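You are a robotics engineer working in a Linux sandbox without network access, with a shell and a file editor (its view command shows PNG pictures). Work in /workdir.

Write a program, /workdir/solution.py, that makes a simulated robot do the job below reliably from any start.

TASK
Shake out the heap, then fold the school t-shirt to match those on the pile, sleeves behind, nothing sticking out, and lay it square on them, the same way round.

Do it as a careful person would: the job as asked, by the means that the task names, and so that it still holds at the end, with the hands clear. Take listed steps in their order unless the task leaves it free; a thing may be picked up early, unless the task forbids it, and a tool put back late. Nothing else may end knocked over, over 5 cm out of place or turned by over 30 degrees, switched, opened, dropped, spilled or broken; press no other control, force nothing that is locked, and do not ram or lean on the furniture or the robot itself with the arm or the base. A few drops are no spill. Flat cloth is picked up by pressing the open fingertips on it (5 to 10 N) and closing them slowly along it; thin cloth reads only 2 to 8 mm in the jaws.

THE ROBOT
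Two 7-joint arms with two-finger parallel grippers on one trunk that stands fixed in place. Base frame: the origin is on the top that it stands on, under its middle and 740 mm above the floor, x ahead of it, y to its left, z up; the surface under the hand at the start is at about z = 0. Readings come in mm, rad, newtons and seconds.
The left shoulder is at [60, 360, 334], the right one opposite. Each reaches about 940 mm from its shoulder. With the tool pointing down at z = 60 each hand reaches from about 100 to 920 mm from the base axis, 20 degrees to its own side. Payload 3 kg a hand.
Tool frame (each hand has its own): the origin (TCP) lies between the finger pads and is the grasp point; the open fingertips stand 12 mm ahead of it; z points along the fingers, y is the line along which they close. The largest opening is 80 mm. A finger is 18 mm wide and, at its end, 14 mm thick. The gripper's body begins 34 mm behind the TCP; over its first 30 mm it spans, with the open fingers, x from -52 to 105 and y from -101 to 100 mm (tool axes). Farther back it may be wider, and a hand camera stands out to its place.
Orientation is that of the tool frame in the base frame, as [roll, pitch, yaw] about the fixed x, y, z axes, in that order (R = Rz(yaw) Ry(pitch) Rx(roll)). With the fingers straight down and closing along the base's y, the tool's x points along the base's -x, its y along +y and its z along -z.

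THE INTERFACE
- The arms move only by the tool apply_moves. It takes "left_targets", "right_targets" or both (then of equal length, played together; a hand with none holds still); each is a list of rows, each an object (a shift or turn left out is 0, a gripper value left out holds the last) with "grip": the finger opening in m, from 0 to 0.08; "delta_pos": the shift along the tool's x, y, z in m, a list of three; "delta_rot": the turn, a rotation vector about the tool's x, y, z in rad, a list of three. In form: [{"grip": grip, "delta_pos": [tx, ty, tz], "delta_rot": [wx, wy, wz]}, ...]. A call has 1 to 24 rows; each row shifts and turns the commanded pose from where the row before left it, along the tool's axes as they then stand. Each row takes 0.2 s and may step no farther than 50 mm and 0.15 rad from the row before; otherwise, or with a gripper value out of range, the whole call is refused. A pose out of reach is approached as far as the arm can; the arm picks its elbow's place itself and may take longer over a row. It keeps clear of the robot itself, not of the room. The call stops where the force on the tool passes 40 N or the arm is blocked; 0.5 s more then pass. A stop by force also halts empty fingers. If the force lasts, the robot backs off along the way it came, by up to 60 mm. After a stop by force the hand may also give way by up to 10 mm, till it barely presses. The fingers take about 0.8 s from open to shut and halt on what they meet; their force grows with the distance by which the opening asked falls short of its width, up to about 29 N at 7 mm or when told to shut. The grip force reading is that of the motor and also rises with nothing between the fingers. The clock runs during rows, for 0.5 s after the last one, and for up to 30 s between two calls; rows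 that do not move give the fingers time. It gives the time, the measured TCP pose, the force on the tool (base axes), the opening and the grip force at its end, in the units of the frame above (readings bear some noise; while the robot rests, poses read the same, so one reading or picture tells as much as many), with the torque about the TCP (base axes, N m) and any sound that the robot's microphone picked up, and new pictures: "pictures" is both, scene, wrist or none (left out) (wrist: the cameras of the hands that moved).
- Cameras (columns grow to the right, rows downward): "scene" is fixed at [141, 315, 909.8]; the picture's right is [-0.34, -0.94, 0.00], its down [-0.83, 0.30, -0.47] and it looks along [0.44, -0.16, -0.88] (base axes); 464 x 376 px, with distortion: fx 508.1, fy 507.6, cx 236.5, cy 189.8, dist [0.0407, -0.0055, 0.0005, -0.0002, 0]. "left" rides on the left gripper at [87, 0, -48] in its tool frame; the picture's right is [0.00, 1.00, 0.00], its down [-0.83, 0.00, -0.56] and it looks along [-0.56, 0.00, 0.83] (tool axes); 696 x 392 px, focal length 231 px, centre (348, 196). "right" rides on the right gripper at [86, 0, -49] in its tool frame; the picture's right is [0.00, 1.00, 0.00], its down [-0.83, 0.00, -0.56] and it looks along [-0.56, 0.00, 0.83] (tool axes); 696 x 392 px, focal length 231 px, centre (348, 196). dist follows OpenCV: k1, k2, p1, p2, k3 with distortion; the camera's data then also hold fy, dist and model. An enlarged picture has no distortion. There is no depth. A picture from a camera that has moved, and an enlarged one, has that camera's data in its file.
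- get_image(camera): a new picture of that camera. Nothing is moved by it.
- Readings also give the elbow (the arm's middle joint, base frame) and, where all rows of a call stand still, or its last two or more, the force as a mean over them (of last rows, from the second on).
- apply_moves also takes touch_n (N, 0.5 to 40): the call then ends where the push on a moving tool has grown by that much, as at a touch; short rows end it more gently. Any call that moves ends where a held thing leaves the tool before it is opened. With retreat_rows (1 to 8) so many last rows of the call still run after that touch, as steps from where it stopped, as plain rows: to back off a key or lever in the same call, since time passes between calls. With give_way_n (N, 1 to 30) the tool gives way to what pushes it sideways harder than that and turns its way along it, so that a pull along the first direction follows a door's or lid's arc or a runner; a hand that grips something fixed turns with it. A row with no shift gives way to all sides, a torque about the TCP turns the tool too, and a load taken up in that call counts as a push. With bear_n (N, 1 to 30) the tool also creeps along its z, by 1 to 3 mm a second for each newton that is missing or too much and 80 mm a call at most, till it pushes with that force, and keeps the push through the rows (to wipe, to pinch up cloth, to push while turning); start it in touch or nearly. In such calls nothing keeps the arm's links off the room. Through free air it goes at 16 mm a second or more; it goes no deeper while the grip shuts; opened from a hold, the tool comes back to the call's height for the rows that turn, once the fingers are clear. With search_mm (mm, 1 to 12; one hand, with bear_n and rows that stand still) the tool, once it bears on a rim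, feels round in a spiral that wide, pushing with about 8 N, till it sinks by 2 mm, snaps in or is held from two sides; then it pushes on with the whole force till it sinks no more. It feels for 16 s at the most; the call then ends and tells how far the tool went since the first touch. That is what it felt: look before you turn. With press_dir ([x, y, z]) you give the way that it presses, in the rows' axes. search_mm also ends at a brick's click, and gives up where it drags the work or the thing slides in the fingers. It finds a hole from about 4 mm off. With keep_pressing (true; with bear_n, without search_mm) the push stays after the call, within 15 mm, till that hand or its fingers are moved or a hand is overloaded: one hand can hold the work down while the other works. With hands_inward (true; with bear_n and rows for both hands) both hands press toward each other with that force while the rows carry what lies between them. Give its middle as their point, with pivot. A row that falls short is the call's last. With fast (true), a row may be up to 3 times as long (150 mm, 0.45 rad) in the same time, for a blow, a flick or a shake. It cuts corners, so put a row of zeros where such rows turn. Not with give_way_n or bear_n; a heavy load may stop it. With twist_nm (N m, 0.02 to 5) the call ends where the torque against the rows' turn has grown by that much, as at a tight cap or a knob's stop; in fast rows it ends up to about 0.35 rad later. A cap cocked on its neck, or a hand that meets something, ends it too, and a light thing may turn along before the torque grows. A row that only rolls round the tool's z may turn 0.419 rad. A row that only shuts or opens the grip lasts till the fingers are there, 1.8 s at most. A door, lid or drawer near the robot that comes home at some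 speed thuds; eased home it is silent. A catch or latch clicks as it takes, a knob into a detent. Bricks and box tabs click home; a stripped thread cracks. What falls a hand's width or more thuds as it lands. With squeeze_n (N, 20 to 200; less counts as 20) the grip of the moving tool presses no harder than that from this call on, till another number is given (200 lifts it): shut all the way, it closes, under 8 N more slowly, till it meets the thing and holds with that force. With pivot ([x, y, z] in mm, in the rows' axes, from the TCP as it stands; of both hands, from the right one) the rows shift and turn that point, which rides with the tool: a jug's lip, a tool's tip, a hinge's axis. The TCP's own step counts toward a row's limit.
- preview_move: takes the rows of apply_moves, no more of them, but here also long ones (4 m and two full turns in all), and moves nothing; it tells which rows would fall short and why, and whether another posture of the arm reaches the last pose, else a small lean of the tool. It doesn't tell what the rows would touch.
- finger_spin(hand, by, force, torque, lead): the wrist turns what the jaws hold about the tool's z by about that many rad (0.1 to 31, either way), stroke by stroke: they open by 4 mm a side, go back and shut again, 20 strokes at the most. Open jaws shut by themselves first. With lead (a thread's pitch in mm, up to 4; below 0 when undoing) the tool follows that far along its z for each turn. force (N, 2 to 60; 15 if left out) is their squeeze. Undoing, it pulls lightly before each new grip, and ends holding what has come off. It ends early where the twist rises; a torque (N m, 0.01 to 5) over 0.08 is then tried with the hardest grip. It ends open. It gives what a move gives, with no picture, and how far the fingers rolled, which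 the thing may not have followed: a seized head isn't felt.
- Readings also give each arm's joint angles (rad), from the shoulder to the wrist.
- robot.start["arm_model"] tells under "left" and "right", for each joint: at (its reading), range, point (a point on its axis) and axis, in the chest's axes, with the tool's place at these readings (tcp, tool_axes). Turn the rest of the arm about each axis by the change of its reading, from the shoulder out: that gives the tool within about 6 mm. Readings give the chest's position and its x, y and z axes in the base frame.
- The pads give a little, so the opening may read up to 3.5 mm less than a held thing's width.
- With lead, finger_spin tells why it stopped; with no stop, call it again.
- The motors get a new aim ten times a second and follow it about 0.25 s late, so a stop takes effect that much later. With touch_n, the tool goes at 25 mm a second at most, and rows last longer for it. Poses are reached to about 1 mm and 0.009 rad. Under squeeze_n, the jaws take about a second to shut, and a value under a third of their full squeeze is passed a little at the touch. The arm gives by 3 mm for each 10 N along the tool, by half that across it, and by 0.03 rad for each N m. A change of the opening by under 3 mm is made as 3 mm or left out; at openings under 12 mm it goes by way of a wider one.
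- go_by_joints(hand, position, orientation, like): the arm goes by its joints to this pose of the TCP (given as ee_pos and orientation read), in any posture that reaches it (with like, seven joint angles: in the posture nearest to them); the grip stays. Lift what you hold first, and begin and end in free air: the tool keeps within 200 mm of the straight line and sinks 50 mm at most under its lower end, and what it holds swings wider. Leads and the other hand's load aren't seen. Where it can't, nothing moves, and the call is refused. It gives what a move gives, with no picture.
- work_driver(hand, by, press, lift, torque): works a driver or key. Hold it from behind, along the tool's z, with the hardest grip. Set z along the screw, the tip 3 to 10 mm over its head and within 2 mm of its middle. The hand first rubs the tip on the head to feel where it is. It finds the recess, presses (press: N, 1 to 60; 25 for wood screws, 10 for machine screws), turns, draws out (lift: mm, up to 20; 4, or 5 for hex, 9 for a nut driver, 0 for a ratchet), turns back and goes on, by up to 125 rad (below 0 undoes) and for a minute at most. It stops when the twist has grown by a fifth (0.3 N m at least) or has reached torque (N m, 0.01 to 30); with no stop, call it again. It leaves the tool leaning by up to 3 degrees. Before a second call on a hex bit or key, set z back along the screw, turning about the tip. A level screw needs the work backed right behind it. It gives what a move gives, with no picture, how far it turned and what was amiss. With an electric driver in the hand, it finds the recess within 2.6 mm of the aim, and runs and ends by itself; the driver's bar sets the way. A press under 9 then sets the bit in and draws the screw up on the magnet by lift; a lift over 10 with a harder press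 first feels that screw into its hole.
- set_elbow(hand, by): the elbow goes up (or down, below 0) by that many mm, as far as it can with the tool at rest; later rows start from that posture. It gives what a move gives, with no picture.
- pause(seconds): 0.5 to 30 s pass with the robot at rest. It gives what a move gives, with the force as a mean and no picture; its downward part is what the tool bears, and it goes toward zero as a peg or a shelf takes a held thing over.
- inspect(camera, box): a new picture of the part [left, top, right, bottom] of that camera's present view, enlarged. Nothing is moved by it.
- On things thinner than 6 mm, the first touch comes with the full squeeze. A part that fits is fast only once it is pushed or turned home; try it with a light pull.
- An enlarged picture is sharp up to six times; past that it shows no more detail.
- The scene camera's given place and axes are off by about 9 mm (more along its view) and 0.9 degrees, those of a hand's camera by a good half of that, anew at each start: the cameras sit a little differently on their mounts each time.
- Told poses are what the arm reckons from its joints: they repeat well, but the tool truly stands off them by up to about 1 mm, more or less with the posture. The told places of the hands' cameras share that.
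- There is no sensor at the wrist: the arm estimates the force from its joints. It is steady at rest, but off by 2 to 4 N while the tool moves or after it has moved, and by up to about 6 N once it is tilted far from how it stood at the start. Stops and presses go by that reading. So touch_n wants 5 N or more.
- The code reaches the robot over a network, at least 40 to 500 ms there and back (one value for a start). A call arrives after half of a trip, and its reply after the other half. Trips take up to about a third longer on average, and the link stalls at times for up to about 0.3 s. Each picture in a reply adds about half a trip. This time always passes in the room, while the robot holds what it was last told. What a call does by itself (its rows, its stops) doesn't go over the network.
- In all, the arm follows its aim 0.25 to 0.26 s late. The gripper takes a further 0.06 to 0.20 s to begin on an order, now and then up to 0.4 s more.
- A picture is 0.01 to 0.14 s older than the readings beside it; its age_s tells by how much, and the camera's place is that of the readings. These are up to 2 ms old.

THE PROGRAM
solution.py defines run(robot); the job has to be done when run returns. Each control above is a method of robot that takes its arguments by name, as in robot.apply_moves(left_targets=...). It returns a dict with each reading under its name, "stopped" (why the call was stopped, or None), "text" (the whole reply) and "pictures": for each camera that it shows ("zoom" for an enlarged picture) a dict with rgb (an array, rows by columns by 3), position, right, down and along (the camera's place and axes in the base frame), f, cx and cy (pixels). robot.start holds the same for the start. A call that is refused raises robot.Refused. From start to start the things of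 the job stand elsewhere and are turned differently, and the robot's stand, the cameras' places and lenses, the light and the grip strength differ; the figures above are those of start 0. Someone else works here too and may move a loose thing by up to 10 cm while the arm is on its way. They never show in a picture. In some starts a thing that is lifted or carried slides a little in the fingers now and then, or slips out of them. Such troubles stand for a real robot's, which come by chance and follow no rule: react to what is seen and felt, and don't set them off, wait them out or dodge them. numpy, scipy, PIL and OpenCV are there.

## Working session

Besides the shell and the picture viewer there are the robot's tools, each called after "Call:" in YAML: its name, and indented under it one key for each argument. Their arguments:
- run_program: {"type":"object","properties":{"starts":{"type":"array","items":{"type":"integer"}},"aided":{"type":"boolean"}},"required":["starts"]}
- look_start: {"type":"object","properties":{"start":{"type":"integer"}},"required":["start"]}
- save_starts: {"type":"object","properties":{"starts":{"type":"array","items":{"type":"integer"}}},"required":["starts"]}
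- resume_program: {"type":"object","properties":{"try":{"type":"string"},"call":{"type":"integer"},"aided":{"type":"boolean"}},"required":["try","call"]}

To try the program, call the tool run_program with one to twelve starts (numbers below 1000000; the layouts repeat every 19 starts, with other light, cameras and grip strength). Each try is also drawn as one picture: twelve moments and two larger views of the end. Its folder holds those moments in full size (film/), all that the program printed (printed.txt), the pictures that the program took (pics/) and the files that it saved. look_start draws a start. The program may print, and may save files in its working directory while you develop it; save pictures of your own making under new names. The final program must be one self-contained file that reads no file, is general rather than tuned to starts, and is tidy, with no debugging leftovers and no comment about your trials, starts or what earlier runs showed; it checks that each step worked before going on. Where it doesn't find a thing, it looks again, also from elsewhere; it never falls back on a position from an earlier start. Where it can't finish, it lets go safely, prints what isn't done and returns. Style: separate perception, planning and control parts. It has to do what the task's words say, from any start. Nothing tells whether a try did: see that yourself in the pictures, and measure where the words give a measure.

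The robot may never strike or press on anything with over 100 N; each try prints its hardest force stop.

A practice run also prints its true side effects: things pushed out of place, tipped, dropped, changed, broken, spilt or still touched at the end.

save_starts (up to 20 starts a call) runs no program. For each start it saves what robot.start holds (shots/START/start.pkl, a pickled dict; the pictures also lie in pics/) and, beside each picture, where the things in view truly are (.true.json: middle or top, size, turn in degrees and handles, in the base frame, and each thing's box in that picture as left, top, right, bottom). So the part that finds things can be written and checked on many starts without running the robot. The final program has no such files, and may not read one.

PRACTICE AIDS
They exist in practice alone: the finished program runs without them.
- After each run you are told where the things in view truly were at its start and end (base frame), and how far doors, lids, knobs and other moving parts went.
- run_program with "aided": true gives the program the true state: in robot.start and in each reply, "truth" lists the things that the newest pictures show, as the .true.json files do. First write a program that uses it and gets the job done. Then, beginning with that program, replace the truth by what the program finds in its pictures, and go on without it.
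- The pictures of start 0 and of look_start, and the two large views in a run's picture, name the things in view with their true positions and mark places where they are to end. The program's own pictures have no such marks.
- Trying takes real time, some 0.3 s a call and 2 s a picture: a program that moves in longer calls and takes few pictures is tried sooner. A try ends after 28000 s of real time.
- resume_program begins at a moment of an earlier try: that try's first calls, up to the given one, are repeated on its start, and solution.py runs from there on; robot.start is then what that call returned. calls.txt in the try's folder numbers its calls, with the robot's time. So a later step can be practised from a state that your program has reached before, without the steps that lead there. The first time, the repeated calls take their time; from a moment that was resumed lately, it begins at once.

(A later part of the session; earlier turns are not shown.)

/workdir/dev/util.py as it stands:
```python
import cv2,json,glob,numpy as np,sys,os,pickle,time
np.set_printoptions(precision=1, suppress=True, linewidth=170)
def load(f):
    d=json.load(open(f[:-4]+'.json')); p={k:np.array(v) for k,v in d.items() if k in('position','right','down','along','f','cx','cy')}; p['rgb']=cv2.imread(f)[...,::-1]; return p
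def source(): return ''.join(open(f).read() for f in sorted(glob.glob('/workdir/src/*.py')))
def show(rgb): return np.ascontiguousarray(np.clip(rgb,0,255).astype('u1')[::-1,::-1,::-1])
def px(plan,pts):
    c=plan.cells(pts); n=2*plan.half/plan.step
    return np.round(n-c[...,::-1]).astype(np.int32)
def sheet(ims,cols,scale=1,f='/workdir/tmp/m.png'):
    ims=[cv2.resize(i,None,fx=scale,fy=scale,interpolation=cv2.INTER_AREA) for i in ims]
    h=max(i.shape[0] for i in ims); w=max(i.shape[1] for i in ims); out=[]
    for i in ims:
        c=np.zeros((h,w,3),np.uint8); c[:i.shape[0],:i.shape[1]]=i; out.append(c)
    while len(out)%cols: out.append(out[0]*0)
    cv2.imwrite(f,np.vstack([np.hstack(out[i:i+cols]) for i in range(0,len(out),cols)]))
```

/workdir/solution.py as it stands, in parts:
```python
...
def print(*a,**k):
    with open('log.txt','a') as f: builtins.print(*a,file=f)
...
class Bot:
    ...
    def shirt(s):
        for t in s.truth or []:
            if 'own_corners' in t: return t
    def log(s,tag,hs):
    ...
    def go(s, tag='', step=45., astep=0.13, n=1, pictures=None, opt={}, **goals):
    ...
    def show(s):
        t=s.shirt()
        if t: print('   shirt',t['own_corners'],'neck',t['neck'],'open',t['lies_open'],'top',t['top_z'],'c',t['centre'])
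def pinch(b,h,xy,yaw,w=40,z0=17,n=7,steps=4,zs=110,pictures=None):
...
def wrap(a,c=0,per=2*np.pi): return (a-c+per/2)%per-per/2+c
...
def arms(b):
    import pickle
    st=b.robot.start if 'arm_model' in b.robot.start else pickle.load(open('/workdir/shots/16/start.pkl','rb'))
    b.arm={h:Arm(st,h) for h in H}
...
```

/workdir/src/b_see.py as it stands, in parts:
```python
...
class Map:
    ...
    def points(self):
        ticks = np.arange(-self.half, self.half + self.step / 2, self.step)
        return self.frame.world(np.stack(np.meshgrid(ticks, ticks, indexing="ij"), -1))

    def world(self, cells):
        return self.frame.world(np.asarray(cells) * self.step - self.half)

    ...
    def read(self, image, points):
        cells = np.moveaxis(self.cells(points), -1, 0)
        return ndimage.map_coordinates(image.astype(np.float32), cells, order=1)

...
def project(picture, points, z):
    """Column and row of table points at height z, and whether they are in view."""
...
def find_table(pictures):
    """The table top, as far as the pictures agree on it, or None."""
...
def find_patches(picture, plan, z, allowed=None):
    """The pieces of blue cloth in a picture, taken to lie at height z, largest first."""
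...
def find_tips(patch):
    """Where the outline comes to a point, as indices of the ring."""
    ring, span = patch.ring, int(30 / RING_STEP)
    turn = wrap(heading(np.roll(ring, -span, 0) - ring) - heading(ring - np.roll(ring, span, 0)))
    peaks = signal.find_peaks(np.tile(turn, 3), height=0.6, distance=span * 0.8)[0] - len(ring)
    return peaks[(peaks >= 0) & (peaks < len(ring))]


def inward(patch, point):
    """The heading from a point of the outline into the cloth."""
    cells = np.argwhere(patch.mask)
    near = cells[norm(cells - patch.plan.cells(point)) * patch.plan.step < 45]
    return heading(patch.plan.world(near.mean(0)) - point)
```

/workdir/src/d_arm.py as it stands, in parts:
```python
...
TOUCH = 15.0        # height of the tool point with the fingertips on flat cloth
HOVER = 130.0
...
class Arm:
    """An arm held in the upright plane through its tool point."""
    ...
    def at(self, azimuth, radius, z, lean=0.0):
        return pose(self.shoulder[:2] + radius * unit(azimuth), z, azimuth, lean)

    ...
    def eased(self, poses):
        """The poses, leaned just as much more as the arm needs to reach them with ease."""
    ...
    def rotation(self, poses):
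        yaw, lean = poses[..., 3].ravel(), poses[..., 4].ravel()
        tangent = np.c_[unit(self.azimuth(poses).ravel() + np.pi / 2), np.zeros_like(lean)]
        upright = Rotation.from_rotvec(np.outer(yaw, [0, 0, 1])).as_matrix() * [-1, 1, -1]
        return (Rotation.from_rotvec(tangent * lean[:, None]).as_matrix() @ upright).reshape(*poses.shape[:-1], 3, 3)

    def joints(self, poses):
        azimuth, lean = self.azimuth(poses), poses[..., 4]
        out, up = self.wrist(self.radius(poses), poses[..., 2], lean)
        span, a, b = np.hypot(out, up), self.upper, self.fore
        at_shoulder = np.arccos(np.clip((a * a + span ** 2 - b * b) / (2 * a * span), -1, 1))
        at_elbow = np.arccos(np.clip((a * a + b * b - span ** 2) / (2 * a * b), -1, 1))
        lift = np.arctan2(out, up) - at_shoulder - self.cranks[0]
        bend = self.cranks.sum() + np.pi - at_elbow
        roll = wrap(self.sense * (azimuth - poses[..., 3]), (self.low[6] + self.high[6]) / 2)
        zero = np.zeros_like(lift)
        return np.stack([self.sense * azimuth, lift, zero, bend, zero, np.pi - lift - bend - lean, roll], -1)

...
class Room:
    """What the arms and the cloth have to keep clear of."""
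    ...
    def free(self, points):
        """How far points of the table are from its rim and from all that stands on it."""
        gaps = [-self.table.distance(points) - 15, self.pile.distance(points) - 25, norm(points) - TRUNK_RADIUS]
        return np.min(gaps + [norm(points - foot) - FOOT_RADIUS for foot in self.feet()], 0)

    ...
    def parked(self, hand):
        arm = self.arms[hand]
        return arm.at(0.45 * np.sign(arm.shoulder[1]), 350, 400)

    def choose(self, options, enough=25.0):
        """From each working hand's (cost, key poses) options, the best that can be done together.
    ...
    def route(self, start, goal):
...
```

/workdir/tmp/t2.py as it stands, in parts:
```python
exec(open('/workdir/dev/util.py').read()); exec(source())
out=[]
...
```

```bash
cd /workdir; sed -i 's/np.pi - lift - bend - lean, roll/np.pi - lift - bend + lean, roll/' src/d_arm.py; cat > src/e_plan.py <<'EOF'


# An action gives each working hand its key poses: over the cloth, down on it, shut on it,
# the way that it carries the cloth, and last its pose after letting go.

HANG_ONE, HANG_TWO = 570.0, 470.0       # heights at which the shirt hangs free
SWEET_SPOT = np.array([400.0, 0.0])     # where both hands work most easily


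@dataclass
class Grip:
    """Where the fingers are to meet, and the heading in which the outer one scoops."""
    point: np.ndarray
    inward: float
    leeway: float = 0.8
    opening: float = 40.0

    def starts(self):
        """The ways to take it, as (cost, first three key poses)."""
        for offset, flip in itertools.product(self.leeway * np.array([0, -0.5, 0.5, -1, 1]), (0, np.pi)):
            closing = self.inward + offset
            yaw, open_at = closing - np.pi / 2 + flip, self.point - unit(closing) * self.opening / 2
            yield 12 * abs(offset), [pose(open_at, HOVER, yaw), pose(open_at, TOUCH, yaw), pose(self.point, TOUCH, yaw)]


def edge_grip(point, direction, depth=26.0, **more):
    return Grip(point + depth * unit(direction), direction, **more)


def risen(key):
    return key + [0, 0, HOVER - 20, 0, 0]


def places(room, footprint, angles, pinches=(), count=60):
    """Frames in which a footprint lies free and given (hand, point)s are in easy reach, best first."""
    ticks = np.arange(-300, 301, 20)
    shifts = np.stack(np.meshgrid(ticks, ticks), -1).reshape(-1, 2)
    found = []
    for cost, angle in angles:
        turned = Frame(np.zeros(2), angle)
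        origins = SWEET_SPOT + shifts - turned.world(np.mean(footprint, 0))
        spare = room.free(origins[:, None] + turned.world(footprint)).min(-1)
        for hand, point in pinches:
            spare = np.minimum(spare, room.arms[hand].radius(origins + turned.world(point)) - 290)
        merit = np.minimum(spare, 15) - cost - 0.05 * norm(shifts)
        found += [(m, Frame(origin, angle)) for m, origin in zip(merit, origins) if m > -150]
    frames = []
    for _, frame in sorted(found, key=lambda pair: -pair[0]):
        if all(norm(frame.origin - f.origin) + 200 * abs(frame.angle - f.angle) > 25 for f in frames):
            frames.append(frame)
            yield frame
            if len(frames) == count:
                return


def around(angle, most=0.6):
    return [(25 * abs(offset), angle + offset) for offset in np.arange(-most, most + 0.01, 0.15)]


def plan_trail(room, grip):
    """Lift the shirt by one point, so that it hangs out, and lay it down in a long trail."""
    footprint = [(x, y) for x in (0, -130, -260, -390, -520) for y in (-90, 90)]
    plans = []
    for hand in HANDS:
        arm, toward = room.arms[hand], -np.sign(room.arms[hand].shoulder[1]) * np.pi / 2
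        if not 275 < arm.radius(grip.point) < 780:
            continue
        for frame in places(room, footprint, around(toward) + around(-toward), count=12):
            start, end = frame.world([-HANG_ONE, 0]), frame.origin
            options = []
            for cost, keys in grip.starts():
                lifted = pose((2 * grip.point + SWEET_SPOT) / 3, 300, keys[0][3])
                for yaw in wrap(frame.angle + np.array([0, np.pi / 2, np.pi, -np.pi / 2]), keys[0][3]):
                    way = [lifted, pose((start + SWEET_SPOT) / 2, HANG_ONE, yaw), pose(start, HANG_ONE, yaw), pose(end, 28, yaw)]
                    options.append((cost + 2 * abs(yaw - keys[0][3]), keys + way + [risen(way[-1])]))
            plan = room.choose({hand: options})
            if plan:
                plans.append(plan)
                break
    return max(plans, key=lambda plan: plan[0], default=None)


def lay_keys(frame, side, width, yaw, run):
    """One hand's way from where the shirt hangs free to where it is laid; side is +1 on the frame's left."""
    across = side * width / 2
    keys = [pose(frame.world([-run, across]), HANG_TWO, yaw), pose(frame.world([0, across]), 24, yaw)]
    return keys + [risen(keys[-1])]


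def plan_hang(room, grips, frame, width, run=450.0, twist=True):
    """Lift the shirt by two points, the first ending on the frame's left, and lay it in that frame."""
    span, middle = grips[0].point - grips[1].point, (grips[0].point + grips[1].point) / 2
    hang = frame.world([-0.65 * run, 0])
    plans = []
    for hands in (HANDS, HANDS[::-1]):
        natural = -np.pi / 2 + np.pi * (hands != HANDS)
        turn = wrap(frame.angle + np.pi / 2 + natural) - wrap(heading(span) + natural)
        if max(abs(wrap(heading(span) + natural)), abs(wrap(frame.angle + np.pi / 2 + natural))) > 2.1:
            continue
        options = {}
        for hand, grip, side in zip(hands, grips, (1, -1)):
            options[hand] = []
            for cost, keys in grip.starts():
                carried = keys[0][3] + turn
                twists = [0.0] + [wrap(frame.angle + flip - carried) for flip in (0, np.pi) if twist]
                for extra in twists:
                    way = [pose(middle + (hang - middle) * t + side * unit(heading(span) + turn * t) * norm(span) / 2,
                                z, keys[0][3] + (turn + extra) * t)
                           for t, z in ((0, 110), (0.3, 270), (0.65, 400), (1, HANG_TWO))]
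                    way += lay_keys(frame, side, width, carried + extra, run)
                    options[hand].append((cost + 3 * abs(extra), keys + way))
        plan = room.choose(options)
        if plan:
            plans.append((plan[0] - 4 * abs(turn), plan[1]))
    return max(plans, key=lambda plan: plan[0], default=None)


def plan_spread(room, grips):
    """Hang the shirt from two points and lay it out away from the robot; gives the action and its frame."""
    footprint = [(20, 230), (20, -230), (-160, 170), (-160, -170), (-320, 165), (-320, -165), (-400, 0)]
    pinches = [("left", (-320, 165)), ("right", (-320, -165))]
    width = max(norm(grips[0].point - grips[1].point), 440)
    for frame in places(room, footprint, around(0.0), pinches, count=14):
        plans = [plan_hang(room, pair, frame, width) for pair in (grips, grips[::-1])]
        if any(plans):
            return max(filter(None, plans), key=lambda plan: plan[0])[1], frame
    return None


def plan_lay(room, holding, frame, width, run=450.0):
    """The way down for a shirt that hangs from both hands, as near to the frame as they can."""
    sides = np.sign(frame.local([holding[hand][:2] for hand in HANDS]) @ [0, 1] - frame.local(
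        np.mean([holding[hand][:2] for hand in HANDS], 0))[1])
    for back, narrower in sorted(itertools.product((0, 15, 30, 60, 100), (0, 30, 80, 150)), key=sum):
        nearer = Frame(frame.world([-back, 0]), frame.angle)
        plan = room.choose({hand: [(0.0, [holding[hand]] + lay_keys(nearer, side, width - narrower, holding[hand][3], run - back))]
                            for hand, side in zip(HANDS, sides)})
        if plan:
            return plan[1]
    raise Trouble("no room to lay the shirt down")


def plan_look(room, point, height=440.0, hands=HANDS):
    """Poses from which one hand's camera looks down on a point while the other arm keeps away."""
    plans = []
    for hand in hands:
        arm = room.arms[hand]
        radius = np.clip(arm.radius(point) + 40, 300, 720)
        key = arm.at(arm.azimuth(point), radius, height, 0.45)
        plan = room.choose({hand: [(0.1 * abs(arm.radius(point) - 480), [key, key])]})
        if plan:
            plans.append((plan[0], hand, key))
    if not plans:
        raise Trouble("no pose to look from")
    _, hand, key = max(plans, key=lambda plan: plan[0])
    return hand, {**{other: room.parked(other) for other in HANDS}, hand: key}
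EOF
cat > src/g_control.py <<'EOF'


# ------------------------------------------------------------------- control

class Hands:
    """Moves the two hands and checks what comes of it."""

    def __init__(self, robot, room):
        self.robot, self.room, self.reading = robot, room, robot.start

    def send(self, control, **arguments):
        try:
            self.reading = getattr(self.robot, control)(**arguments)
        except self.robot.Refused as refusal:
            raise Trouble(f"refused: {refusal}") from refusal
        return self.reading

    def placed(self, hand):
        turn = Rotation.from_euler("xyz", self.reading[hand + "_orientation"]).as_matrix()
        return np.array(self.reading[hand + "_ee_pos"], float), turn

    def pose(self, hand):
        position, turn = self.placed(hand)
        azimuth = self.room.arms[hand].azimuth(position)
        lean = np.arctan2(-turn[:2, 2] @ unit(azimuth), -turn[2, 2])
        upright = Rotation.from_rotvec(-lean * np.r_[unit(azimuth + np.pi / 2), 0]).as_matrix() @ turn
        return np.r_[position, heading(-upright[:, 0]), lean]

    def poses(self):
        return {hand: self.pose(hand) for hand in HANDS}

    def width(self, hand):
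        return self.reading[hand + "_grip_width"]

    def rows(self, paths, step, turn_step):
        """Rows that take the hands through their key poses together."""
        keys = {}
        for hand, path in paths.items():
            here = self.pose(hand)
            here[3:] = wrap(here[3], path[0][3]), path[0][4]
            keys[hand] = np.array([here, *path])
        gaps = np.max([np.maximum(norm(np.diff(k[:, :3], axis=0)) / step, np.abs(np.diff(k[:, 3:], axis=0)).max(-1) / turn_step)
                       for k in keys.values()], 0)
        elapsed = np.r_[0, np.cumsum(np.maximum(gaps, 1e-6))]
        ticks = np.linspace(0, elapsed[-1], int(np.ceil(elapsed[-1])) + 1)[1:]
        moves = {}
        for hand, k in keys.items():
            arm = self.room.arms[hand]
            dense = arm.eased(np.stack([np.interp(ticks, elapsed, column) for column in k.T], -1))
            position, turn = self.placed(hand)
            turns = np.concatenate([[turn], arm.rotation(dense)])
            moves[hand] = (turns, np.diff([position, *dense[:, :3]], axis=0),
                           Rotation.from_matrix(turns[:-1].transpose(0, 2, 1) @ turns[1:]).as_rotvec())
        parts = np.ceil(np.max([norm(move[2]) for move in moves.values()], 0) / 0.145 + 1e-9).astype(int)
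        return {hand: [{"delta_pos": list(shift @ start @ Rotation.from_rotvec(spin * k / n).as_matrix() / n / 1000),
                        "delta_rot": list(spin / n)}
                       for start, shift, spin, n in zip(*move, parts) for k in range(n)]
                for hand, move in moves.items()}

    def follow(self, paths, step=45.0, opening=None):
        """Go through the key poses, and check that the hands arrive."""
        rows = self.rows(paths, step, 0.13)
        for hand, width in (opening or {}).items():
            rows[hand][0]["grip"] = width / 1000
        for first in range(0, len(next(iter(rows.values()))), 24):
            reply = self.send("apply_moves", **{hand + "_targets": r[first:first + 24] for hand, r in rows.items()})
            if reply["stopped"] or "out of reach" in reply["text"]:
                break
        if any(norm(self.placed(hand)[0] - path[-1][:3]) > 12 for hand, path in paths.items()):
            raise Trouble(reply["stopped"] or "a hand fell short of its way")

    def straighten(self):
        """Bring an arm whose elbow has wandered back into its upright plane."""
        for hand, arm in self.room.arms.items():
            here = self.pose(hand)
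            wanted = arm.joints(arm.eased(here))
            off = np.abs(self.reading[hand + "_joint angles"] - wanted)
            if here[2] > HOVER + 60 and (off[2] > 0.8 or off[4] > 1.2):
                angles = Rotation.from_matrix(arm.rotation(arm.eased(here))).as_euler("xyz")
                try:
                    self.send("go_by_joints", hand=hand, position=list(here[:3]), orientation=list(angles), like=list(wanted))
                except Trouble:
                    pass

    def travel(self, goal, opening=None):
        """Take the empty hands to their poses; a hand without one is parked."""
        goal = {hand: goal.get(hand, self.room.parked(hand)) for hand in HANDS}
        self.follow(self.room.route(self.poses(), goal), opening=opening)
        self.straighten()

    def pinch(self, action, press=6.5):
        """Press the open fingertips on the cloth and draw the outer one in to the inner one."""
        openings = {hand: 2 * norm(keys[2, :2] - keys[1, :2]) for hand, keys in action.items()}
        self.travel({hand: keys[0] for hand, keys in action.items()}, openings)
        self.follow({hand: [keys[1] + [0, 0, 25, 0, 0], keys[1] + [0, 0, 6, 0, 0]] for hand, keys in action.items()})
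        rows = {}
        for hand, keys in action.items():
            shift = list((keys[2, :3] - keys[1, :3]) @ self.placed(hand)[1] / 4000)
            closing = [{"grip": openings[hand] * share / 1000, "delta_pos": shift} for share in (0.75, 0.5, 0.25, 0)]
            rows[hand + "_targets"] = ([{"grip": openings[hand] / 1000}] * 3 + closing
                                       + [{"grip": 0.0, "delta_pos": [1e-5, 0, 0]}] * 2)
        self.send("apply_moves", bear_n=press, **rows)
        self.check_hold(action)

    def check_hold(self, hands):
        if not all(0.8 < self.width(hand) < 25 for hand in hands):
            raise Trouble("no cloth between the fingers")

    def carry(self, paths, step=45.0):
        self.follow(paths, step)
        self.check_hold(paths)

    def shake(self, hands, stroke, times=2):
        """Flick the held shirt to and fro along a vector."""
        rows = {}
        for hand in hands:
            local = np.asarray(stroke) @ self.placed(hand)[1] / 1000
            rows[hand + "_targets"] = [{"delta_pos": list(local * way)} for way in (1, -1) * times + (0, 0)]
        self.send("apply_moves", fast=True, **rows)
        self.check_hold(hands)

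    def stretch(self, most):
        """Draw the hands apart till the cloth is taut between them; gives their distance."""
        span = self.placed("left")[0] - self.placed("right")[0]
        count = int(np.clip(np.ceil((most - norm(span)) / 40), 1, 24))
        step = span / norm(span) * max(most - norm(span), 2) / 2000 / count
        self.send("apply_moves", touch_n=5, **{
            hand + "_targets": [{"delta_pos": list(side * step @ self.placed(hand)[1])}] * count
            for hand, side in zip(HANDS, (1, -1))})
        self.check_hold(HANDS)
        return norm(self.placed("left")[0] - self.placed("right")[0])

    def let_go(self, hands, opening=36.0):
        """Open the fingers and lift them clear."""
        self.send("apply_moves", **{hand + "_targets": [{"grip": opening / 1000}] for hand in hands})
        poses = {hand: self.pose(hand) for hand in hands}
        low = {hand: [here + [0, 0, 25, 0, 0], np.r_[here[:2], max(HOVER, here[2] + 50), here[3:]]]
               for hand, here in poses.items() if here[2] < HOVER - 5}
        if low:
            self.follow(low, 30)

    def picture(self, hand):
        return self.robot.get_image(camera=hand)["pictures"][hand]

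    def close_up(self, hand, picture, points, margin=25.0):
        """An enlarged picture of the part of a view that holds these points."""
        corners = np.concatenate([points + margin * unit(k * np.pi / 2) for k in range(4)])
        column, row, _ = project(picture, corners, 0.0)
        rows, columns = picture["rgb"].shape[:2]
        box = np.clip([column.min(), row.min(), column.max(), row.max()], 0, [columns, rows] * 2)
        return self.robot.inspect(camera=hand, box=[int(v) for v in box])["pictures"]["zoom"]
EOF
cat > src/h_job.py <<'EOF'


# ------------------------------------------------------------------- the job

class Job:
    def __init__(self, robot):
        self.room = Room({hand: Arm(robot.start, hand) for hand in HANDS})
        self.hands = Hands(robot, self.room)
        self.where = None       # the middle of the shirt, as last seen or laid
        self.dice = np.random.default_rng(0)

    def survey(self):
        """Find the table, the pile and the heap."""
        room, pictures = self.room, []
        for azimuth in (-0.35, 0.45):
            self.hands.travel({hand: arm.at(azimuth * np.sign(arm.shoulder[1]), 360, 540, 0.5)
                               for hand, arm in room.arms.items()}, dict.fromkeys(HANDS, 80))
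            pictures += [self.hands.picture(hand) for hand in HANDS]
        table = find_table(pictures)
        if table is None:
            raise Trouble("the table is not to be seen")
        plan = Map(Frame(np.zeros(2), 0.0), 1000, 3)
        views = [find_patches(picture, plan, 40, lambda points: table.distance(points) < 350) for picture in pictures]
        piles = [box for box in map(find_pile, views) if box]
        if not piles:
            raise Trouble("the pile is not to be seen")
        room.pile = min(piles, key=lambda box: box.size.prod())
        heaps = [p for view in views for p in view if p.whole and room.pile.distance(p.centre) > 60 and p.area > 15000]
        if not heaps:
            raise Trouble("the heap is not to be seen")
        heap = min(heaps, key=lambda patch: max(table.distance(patch.centre), 0) + patch.area / 1000)
        self.where = heap.centre
        known = table.frame.local([*table.corners(), *(heap.centre + 70 * unit(table.frame.angle + np.arange(4) * np.pi / 2))])
        room.table = Box.between(table.frame, known.min(0), known.max(0))

    def look(self, z=6.0):
        """A close top view of the shirt."""
        room = self.room

        def allowed(points):
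            return (room.pile.distance(points) > 22) & (room.table.distance(points) < 120)

        for attempt in range(4):
            hand, goal = plan_look(room, self.where, 440 + 40 * attempt)
            self.hands.travel(goal, dict.fromkeys(HANDS, 80))
            picture = self.hands.picture(hand)
            patches = find_patches(picture, Map(Frame(self.where, 0.0), 900, 3), z, allowed)
            if not patches:
                self.where = SWEET_SPOT + 150 * unit(attempt * 2.1)
                continue
            off, self.where = norm(patches[0].centre - self.where), patches[0].centre
            if off < 110 and patches[0].whole:
                close = self.hands.close_up(hand, picture, patches[0].ring)
                patches = find_patches(close, Map(Frame(self.where, 0.0), 380), z, allowed)
                if patches:
                    return patches[0]
        raise Trouble("the shirt is not to be seen")

    def trail(self, action):
        """Lift the shirt by one point, shake it out and trail it down on the table."""
        (hand, keys), = action.items()
        self.hands.pinch(action)
        self.hands.carry({hand: keys[3:5]})
        self.hands.shake([hand], [0, 0, -110], 3)
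        self.hands.carry({hand: keys[5:6]})
        self.hands.carry({hand: keys[6:7]})
        self.where = (keys[5, :2] + keys[6, :2]) / 2
        self.hands.let_go([hand])

    def spread(self, action, frame, run=450.0, most=570.0):
        """Hang the shirt from two points, pull it taut and lay it out; gives their distance in the cloth."""
        self.hands.pinch(action)
        self.hands.carry({hand: keys[3:7] for hand, keys in action.items()})
        width = self.hands.stretch(most) - 28
        way = plan_lay(self.room, self.hands.poses(), frame, width, run)
        self.hands.carry({hand: keys[1:2] for hand, keys in way.items()})
        self.hands.carry({hand: keys[2:3] for hand, keys in way.items()})
        self.where = frame.world([-170, 0])
        self.hands.let_go(HANDS)
        return width
EOF
cat > dev/hooks.py <<'EOF'


# dev hooks
import builtins, pickle, time, traceback, os
np.set_printoptions(precision=1, suppress=True, linewidth=200)
T0=time.time()
def log(*a):
    with open('log.txt','a') as f: builtins.print(*a,file=f)
class Spy:
    def __init__(s,robot): s.r=robot; s.start=robot.start; s.Refused=robot.Refused; s.n=0; s.truth={}; s.note(robot.start)
    def note(s,r):
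        for t in r.get('truth') or []:
            k=t['name']
            if k.startswith('folded'): k+=' top' if t['centre'][2]>30 else ' low'
            s.truth['shirt' if 'own_corners' in t else k]=t
    def __getattr__(s,name):
        def f(**kw):
            r=getattr(s.r,name)(**kw); s.n+=1; s.note(r)
            if name not in('get_image','inspect'):
                hs=[h for h in HANDS if h+'_targets' in kw or kw.get('hand')==h]
                log(f"#{s.n} {name[:5]} {[k for k in kw if 'targets' not in k and k not in('position','orientation','like')] or ''} t={r['time']:.0f}/{time.time()-T0:.0f}",*[f"{h[0]}:{np.round(r[h+'_ee_pos']).astype(int)} F{np.round(r[h+'_wrist_force']).astype(int)} w{r[h+'_grip_width']} q3,5={r[h+'_joint angles'][2]:.1f},{r[h+'_joint angles'][4]:.1f}" for h in hs],(r['stopped'] or '')[:150],*[l[:200] for l in r['text'].split('\n') if 'approach' in l])
            return r
        return f
def keep(name,patch,spy,**more):
    pickle.dump(dict(origin=patch.plan.frame.origin,half=patch.plan.half,step=patch.plan.step,rgb=np.clip(patch.rgb,0,255).astype('u1'),mask=np.packbits(patch.mask),truth=dict(spy.truth),call=spy.n,**more),open(name+'.pkl','wb'))
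EOF
cat > dev/collect.py <<'EOF'
def run(robot):
    spy=Spy(robot); job=Job(spy); room=job.room
    job.survey(); log('ROOM',room.table.corners().round().tolist(),room.pile,job.where)
    last=None; rng=np.random.default_rng(int(abs(job.where[0]*1000))%9973); tried=[]
    for k in range(8):
        try:
            p=job.look(); t=spy.truth['shirt']; keep(f'v{k:02d}',p,spy,last=last)
            C=np.array(t['own_corners'],float); tips=p.ring[find_tips(p)]
            log('LOOK',k,'area',p.area,'open',t['lies_open'],C.tolist(),len(tips))
            G=lambda q: edge_grip(q,inward(p,q))
            got={}
            for i,c in enumerate(C):
                d=norm(tips-c[:2])
                if d.min()<28 and (norm(C[:,:2]-c[:2])<55).sum()==1: got[i]=tips[d.argmin()]
            D=norm(tips[:,None]-tips[None]); far=[tips[i] for i in np.unravel_index(D.argmax(),D.shape)]
            cand=[]
            if t['lies_open']>0.87 or k==0 or D.max()<330:
                cand=[('rand',[q]) for q in rng.permutation(tips)]
            else:
                if 0 in got and 1 in got: cand.append(('HH',[got[0],got[1]]))
                if 2 in got and 3 in got: cand.append(('SS',[got[2],got[3]]))
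                if last and last[0] in('rand','one'): cand.append(('far',far))
                for a,b in((0,2),(1,3)):
                    if a in got and b in got: cand.append(('HS',[got[a],got[b]]))
                cand+=[('one',[got[i]]) for i in sorted(got)]+[('rand',[q]) for q in rng.permutation(tips)]
                if len(tried)>1 and tried[-1]==tried[-2]==cand[0][0]: cand=cand[1:]
            for kind,pts in cand:
                t0=time.time()
                if len(pts)==2 and norm(pts[0]-pts[1])<230: continue
                plan=plan_trail(room,G(pts[0])) if len(pts)==1 else plan_spread(room,[G(q) for q in pts])
                log('PLAN',kind,np.array(pts).round().tolist(),bool(plan),round(time.time()-t0,1))
                if not plan: continue
                last=[kind,None]; tried.append(kind)
                if len(pts)==1: job.trail(plan[1])
                else: last[1]=job.spread(*plan); log('WIDTH',last)
                break
        except Trouble as e:
            log('TROUBLE',e); last=['trouble',None]
            try: job.hands.let_go(HANDS)
            except Trouble as e: log('TROUBLE2',e)
        except Exception: log(traceback.format_exc()); return
    p=job.look(); keep('v08',p,spy,last=last)
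EOF
cat > mk.sh <<'EOF'
#!/bin/bash
cat /workdir/src/*.py "$@" > /workdir/solution.py; python3 -m py_compile /workdir/solution.py
EOF
cat > dev/fake.py <<'EOF'
# kinematic stand-in for offline checks of planning and control
class Fake:
    class Refused(Exception): pass
    def __init__(s,k=16):
        s.start=pickle.load(open(f'/workdir/shots/{k}/start.pkl','rb')); s.r=dict(s.start); s.r['text']=''; s.A={h:Arm(s.start,h) for h in HANDS}
    def apply_moves(s,**kw):
        r=dict(s.r)
        for h in HANDS:
            rows=kw.get(h+'_targets')
            if rows is None: continue
            assert 1<=len(rows)<=24
            p=np.array(r[h+'_ee_pos'],float); R=Rotation.from_euler('xyz',r[h+'_orientation']).as_matrix(); m=3 if kw.get('fast') else 1
            for row in rows:
                d=np.array(row.get('delta_pos',[0,0,0])); w=np.array(row.get('delta_rot',[0,0,0.])); assert norm(d)<=.05*m and norm(w)<=.15*m,(d,w)
                p=p+R@d*1000; R=R@Rotation.from_rotvec(w).as_matrix()
                if 'grip' in row: r[h+'_grip_width']=max(3,row['grip']*1000)
            r[h+'_ee_pos']=list(p); r[h+'_orientation']=list(Rotation.from_matrix(R).as_euler('xyz')); r[h+'_joint angles']=[0]*7
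        r['time']+=0.5+0.2*max(len(kw.get(h+'_targets',[])) for h in HANDS); s.r=r; return r
EOF
cat > tmp/t.py <<'EOF'
exec(open('/workdir/dev/util.py').read()); exec(source()); exec(open('dev/hooks.py').read()); exec(open('dev/fake.py').read())
log=print
job=Job(Spy(Fake())); room=job.room
room.table=Box.between(Frame(np.zeros(2),0),[-130,-560],[660,560]); room.pile=Box(Frame(np.array([300.,-305]),-0.25),np.array([220,185.]))
job.hands.travel(plan_look(room,np.array([420,480]))[1])
t=time.time(); pl=plan_trail(room,edge_grip(np.array([500,400.]),2.2)); print(pl,time.time()-t); job.trail(pl[1])
job.hands.travel(plan_look(room,job.where)[1])
t=time.time(); pl=plan_spread(room,[edge_grip(np.array([420,380.]),-1.5),edge_grip(np.array([400,-100.]),1.5)]); print(pl,time.time()-t); job.spread(*pl,most=470)
t=time.time(); pl=plan_spread(room,[edge_grip(np.array([290,180.]),-.8),edge_grip(np.array([280,-140.]),.8)]); print(pl,time.time()-t)
EOF
python3 tmp/t.py
```

```text
#1 apply  t=4/0 l:[458 493 440] F[0 0 0] w80.0 q3,5=0.0,0.0 r:[ 375 -512  400] F[0 0 0] w80.0 q3,5=0.0,0.0 
(np.float64(2.7415926535897928), {'left': array([[ 496.5,  404.9,  130. ,    3.8,    0. ],
       [ 496.5,  404.9,   15. ,    3.8,    0. ],
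       [ 484.7,  421. ,   15. ,    3.8,    0. ],
       [ 456.5,  280.7,  300. ,    3.8,    0. ],
       [ 420. ,  195. ,  570. ,    3.1,    0. ],
       [ 440. ,  390. ,  570. ,    3.1,    0. ],
       [ 440. , -180. ,   28. ,    3.1,    0. ],
       [ 440. , -180. ,  138. ,    3.1,    0. ]])}) 0.08943629264831543
#2 apply  t=9/0 l:[496 405 130] F[0 0 0] w39.99999999999994 q3,5=0.0,0.0 r:[ 375 -512  400] F[0 0 0] w80.0 q3,5=0.0,0.0 
#3 apply  t=10/0 l:[496 405  21] F[0 0 0] w39.99999999999994 q3,5=0.0,0.0 
#4 apply ['bear_n'] t=12/0 l:[485 421  21] F[0 0 0] w3 q3,5=0.0,0.0 
#5 apply  t=15/0 l:[420 195 570] F[0 0 0] w3 q3,5=0.0,0.0 
#6 apply ['fast'] t=17/0 l:[420 195 570] F[0 0 0] w3 q3,5=0.0,0.0 
#7 apply  t=19/0 l:[440 390 570] F[0 0 0] w3 q3,5=0.0,0.0 
#8 apply  t=23/0 l:[ 440 -180   28] F[0 0 0] w3 q3,5=0.0,0.0 
#9 apply  t=24/0 l:[ 440 -180   28] F[0 0 0] w36.0 q3,5=0.0,0.0 
#10 apply  t=25/0 l:[ 440 -180  130] F[0 0 0] w36.0 q3,5=0.0,0.0 
#11 apply  t=30/0 l:[473  83 440] F[0 0 0] w36.0 q3,5=0.0,0.0 r:[ 375 -512  400] F[0 0 0] w80.0 q3,5=0.0,0.0 
({'left': array([[420.4, 374. , 130. ,   0.1,   0. ],
       [420.4, 374. ,  15. ,   0.1,   0. ],
       [421.8, 354.1,  15. ,   0.1,   0. ],
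       [421.8, 354.1, 110. ,   0.1,   0. ],
       [384.1, 306.2, 270. ,   0.1,   0. ],
       [340.1, 250.3, 400. ,   0.1,   0. ],
       [296.1, 194.3, 470. ,   0.1,   0. ],
       [138.6, 200. , 470. ,   0.1,   0. ],
       [588.6, 200. ,  24. ,   0.1,   0. ],
       [588.6, 200. , 134. ,   0.1,   0. ]]), 'right': array([[ 400.4,  -94. ,  130. ,   -0.1,    0. ],
       [ 400.4,  -94. ,   15. ,   -0.1,    0. ],
       [ 401.8,  -74.1,   15. ,   -0.1,    0. ],
       [ 401.8,  -74.1,  110. ,   -0.1,    0. ],
       [ 370.1, -122.2,  270. ,   -0.1,    0. ],
       [ 333.1, -178.3,  400. ,   -0. ,    0. ],
       [ 296.1, -234.3,  470. ,   -0. ,    0. ],
       [ 138.6, -240. ,  470. ,   -0. ,    0. ],
       [ 588.6, -240. ,   24. ,   -0. ,    0. ],
       [ 588.6, -240. ,  134. ,   -0. ,    0. ]])}, Frame(origin=array([588.6, -20. ]), angle=np.float64(1.1102230246251565e-16))) 0.20856571197509766
#12 apply  t=32/0 l:[420 374 130] F[0 0 0] w39.99999999999995 q3,5=0.0,0.0 r:[400 -94 130] F[0 0 0] w40.00000000000001 q3,5=0.0,0.0 
#13 apply  t=34/0 l:[420 374  21] F[0 0 0] w39.99999999999995 q3,5=0.0,0.0 r:[400 -94  21] F[0 0 0] w40.00000000000001 q3,5=0.0,0.0 
#14 apply ['bear_n'] t=36/0 l:[422 354  21] F[0 0 0] w3 q3,5=0.0,0.0 r:[402 -74  21] F[0 0 0] w3 q3,5=0.0,0.0 
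#15 apply  t=39/0 l:[296 194 470] F[0 0 0] w3 q3,5=0.0,0.0 r:[ 296 -234  470] F[0 0 0] w3 q3,5=0.0,0.0 
#16 apply ['touch_n'] t=40/0 l:[296 215 470] F[0 0 0] w3 q3,5=0.0,0.0 r:[ 296 -255  470] F[0 0 0] w3 q3,5=0.0,0.0 
#17 apply  t=41/0 l:[139 201 470] F[0 0 0] w3 q3,5=0.0,0.0 r:[ 139 -241  470] F[0 0 0] w3 q3,5=0.0,0.0 
#18 apply  t=45/0 l:[589 201  24] F[0 0 0] w3 q3,5=0.0,0.0 r:[ 589 -241   24] F[0 0 0] w3 q3,5=0.0,0.0 
#19 apply  t=45/0 l:[589 201  24] F[0 0 0] w36.0 q3,5=0.0,0.0 r:[ 589 -241   24] F[0 0 0] w36.0 q3,5=0.0,0.0 
#20 apply  t=47/0 l:[589 201 130] F[0 0 0] w36.0 q3,5=0.0,0.0 r:[ 589 -241  130] F[0 0 0] w36.0 q3,5=0.0,0.0 
None 0.25110363960266113
```

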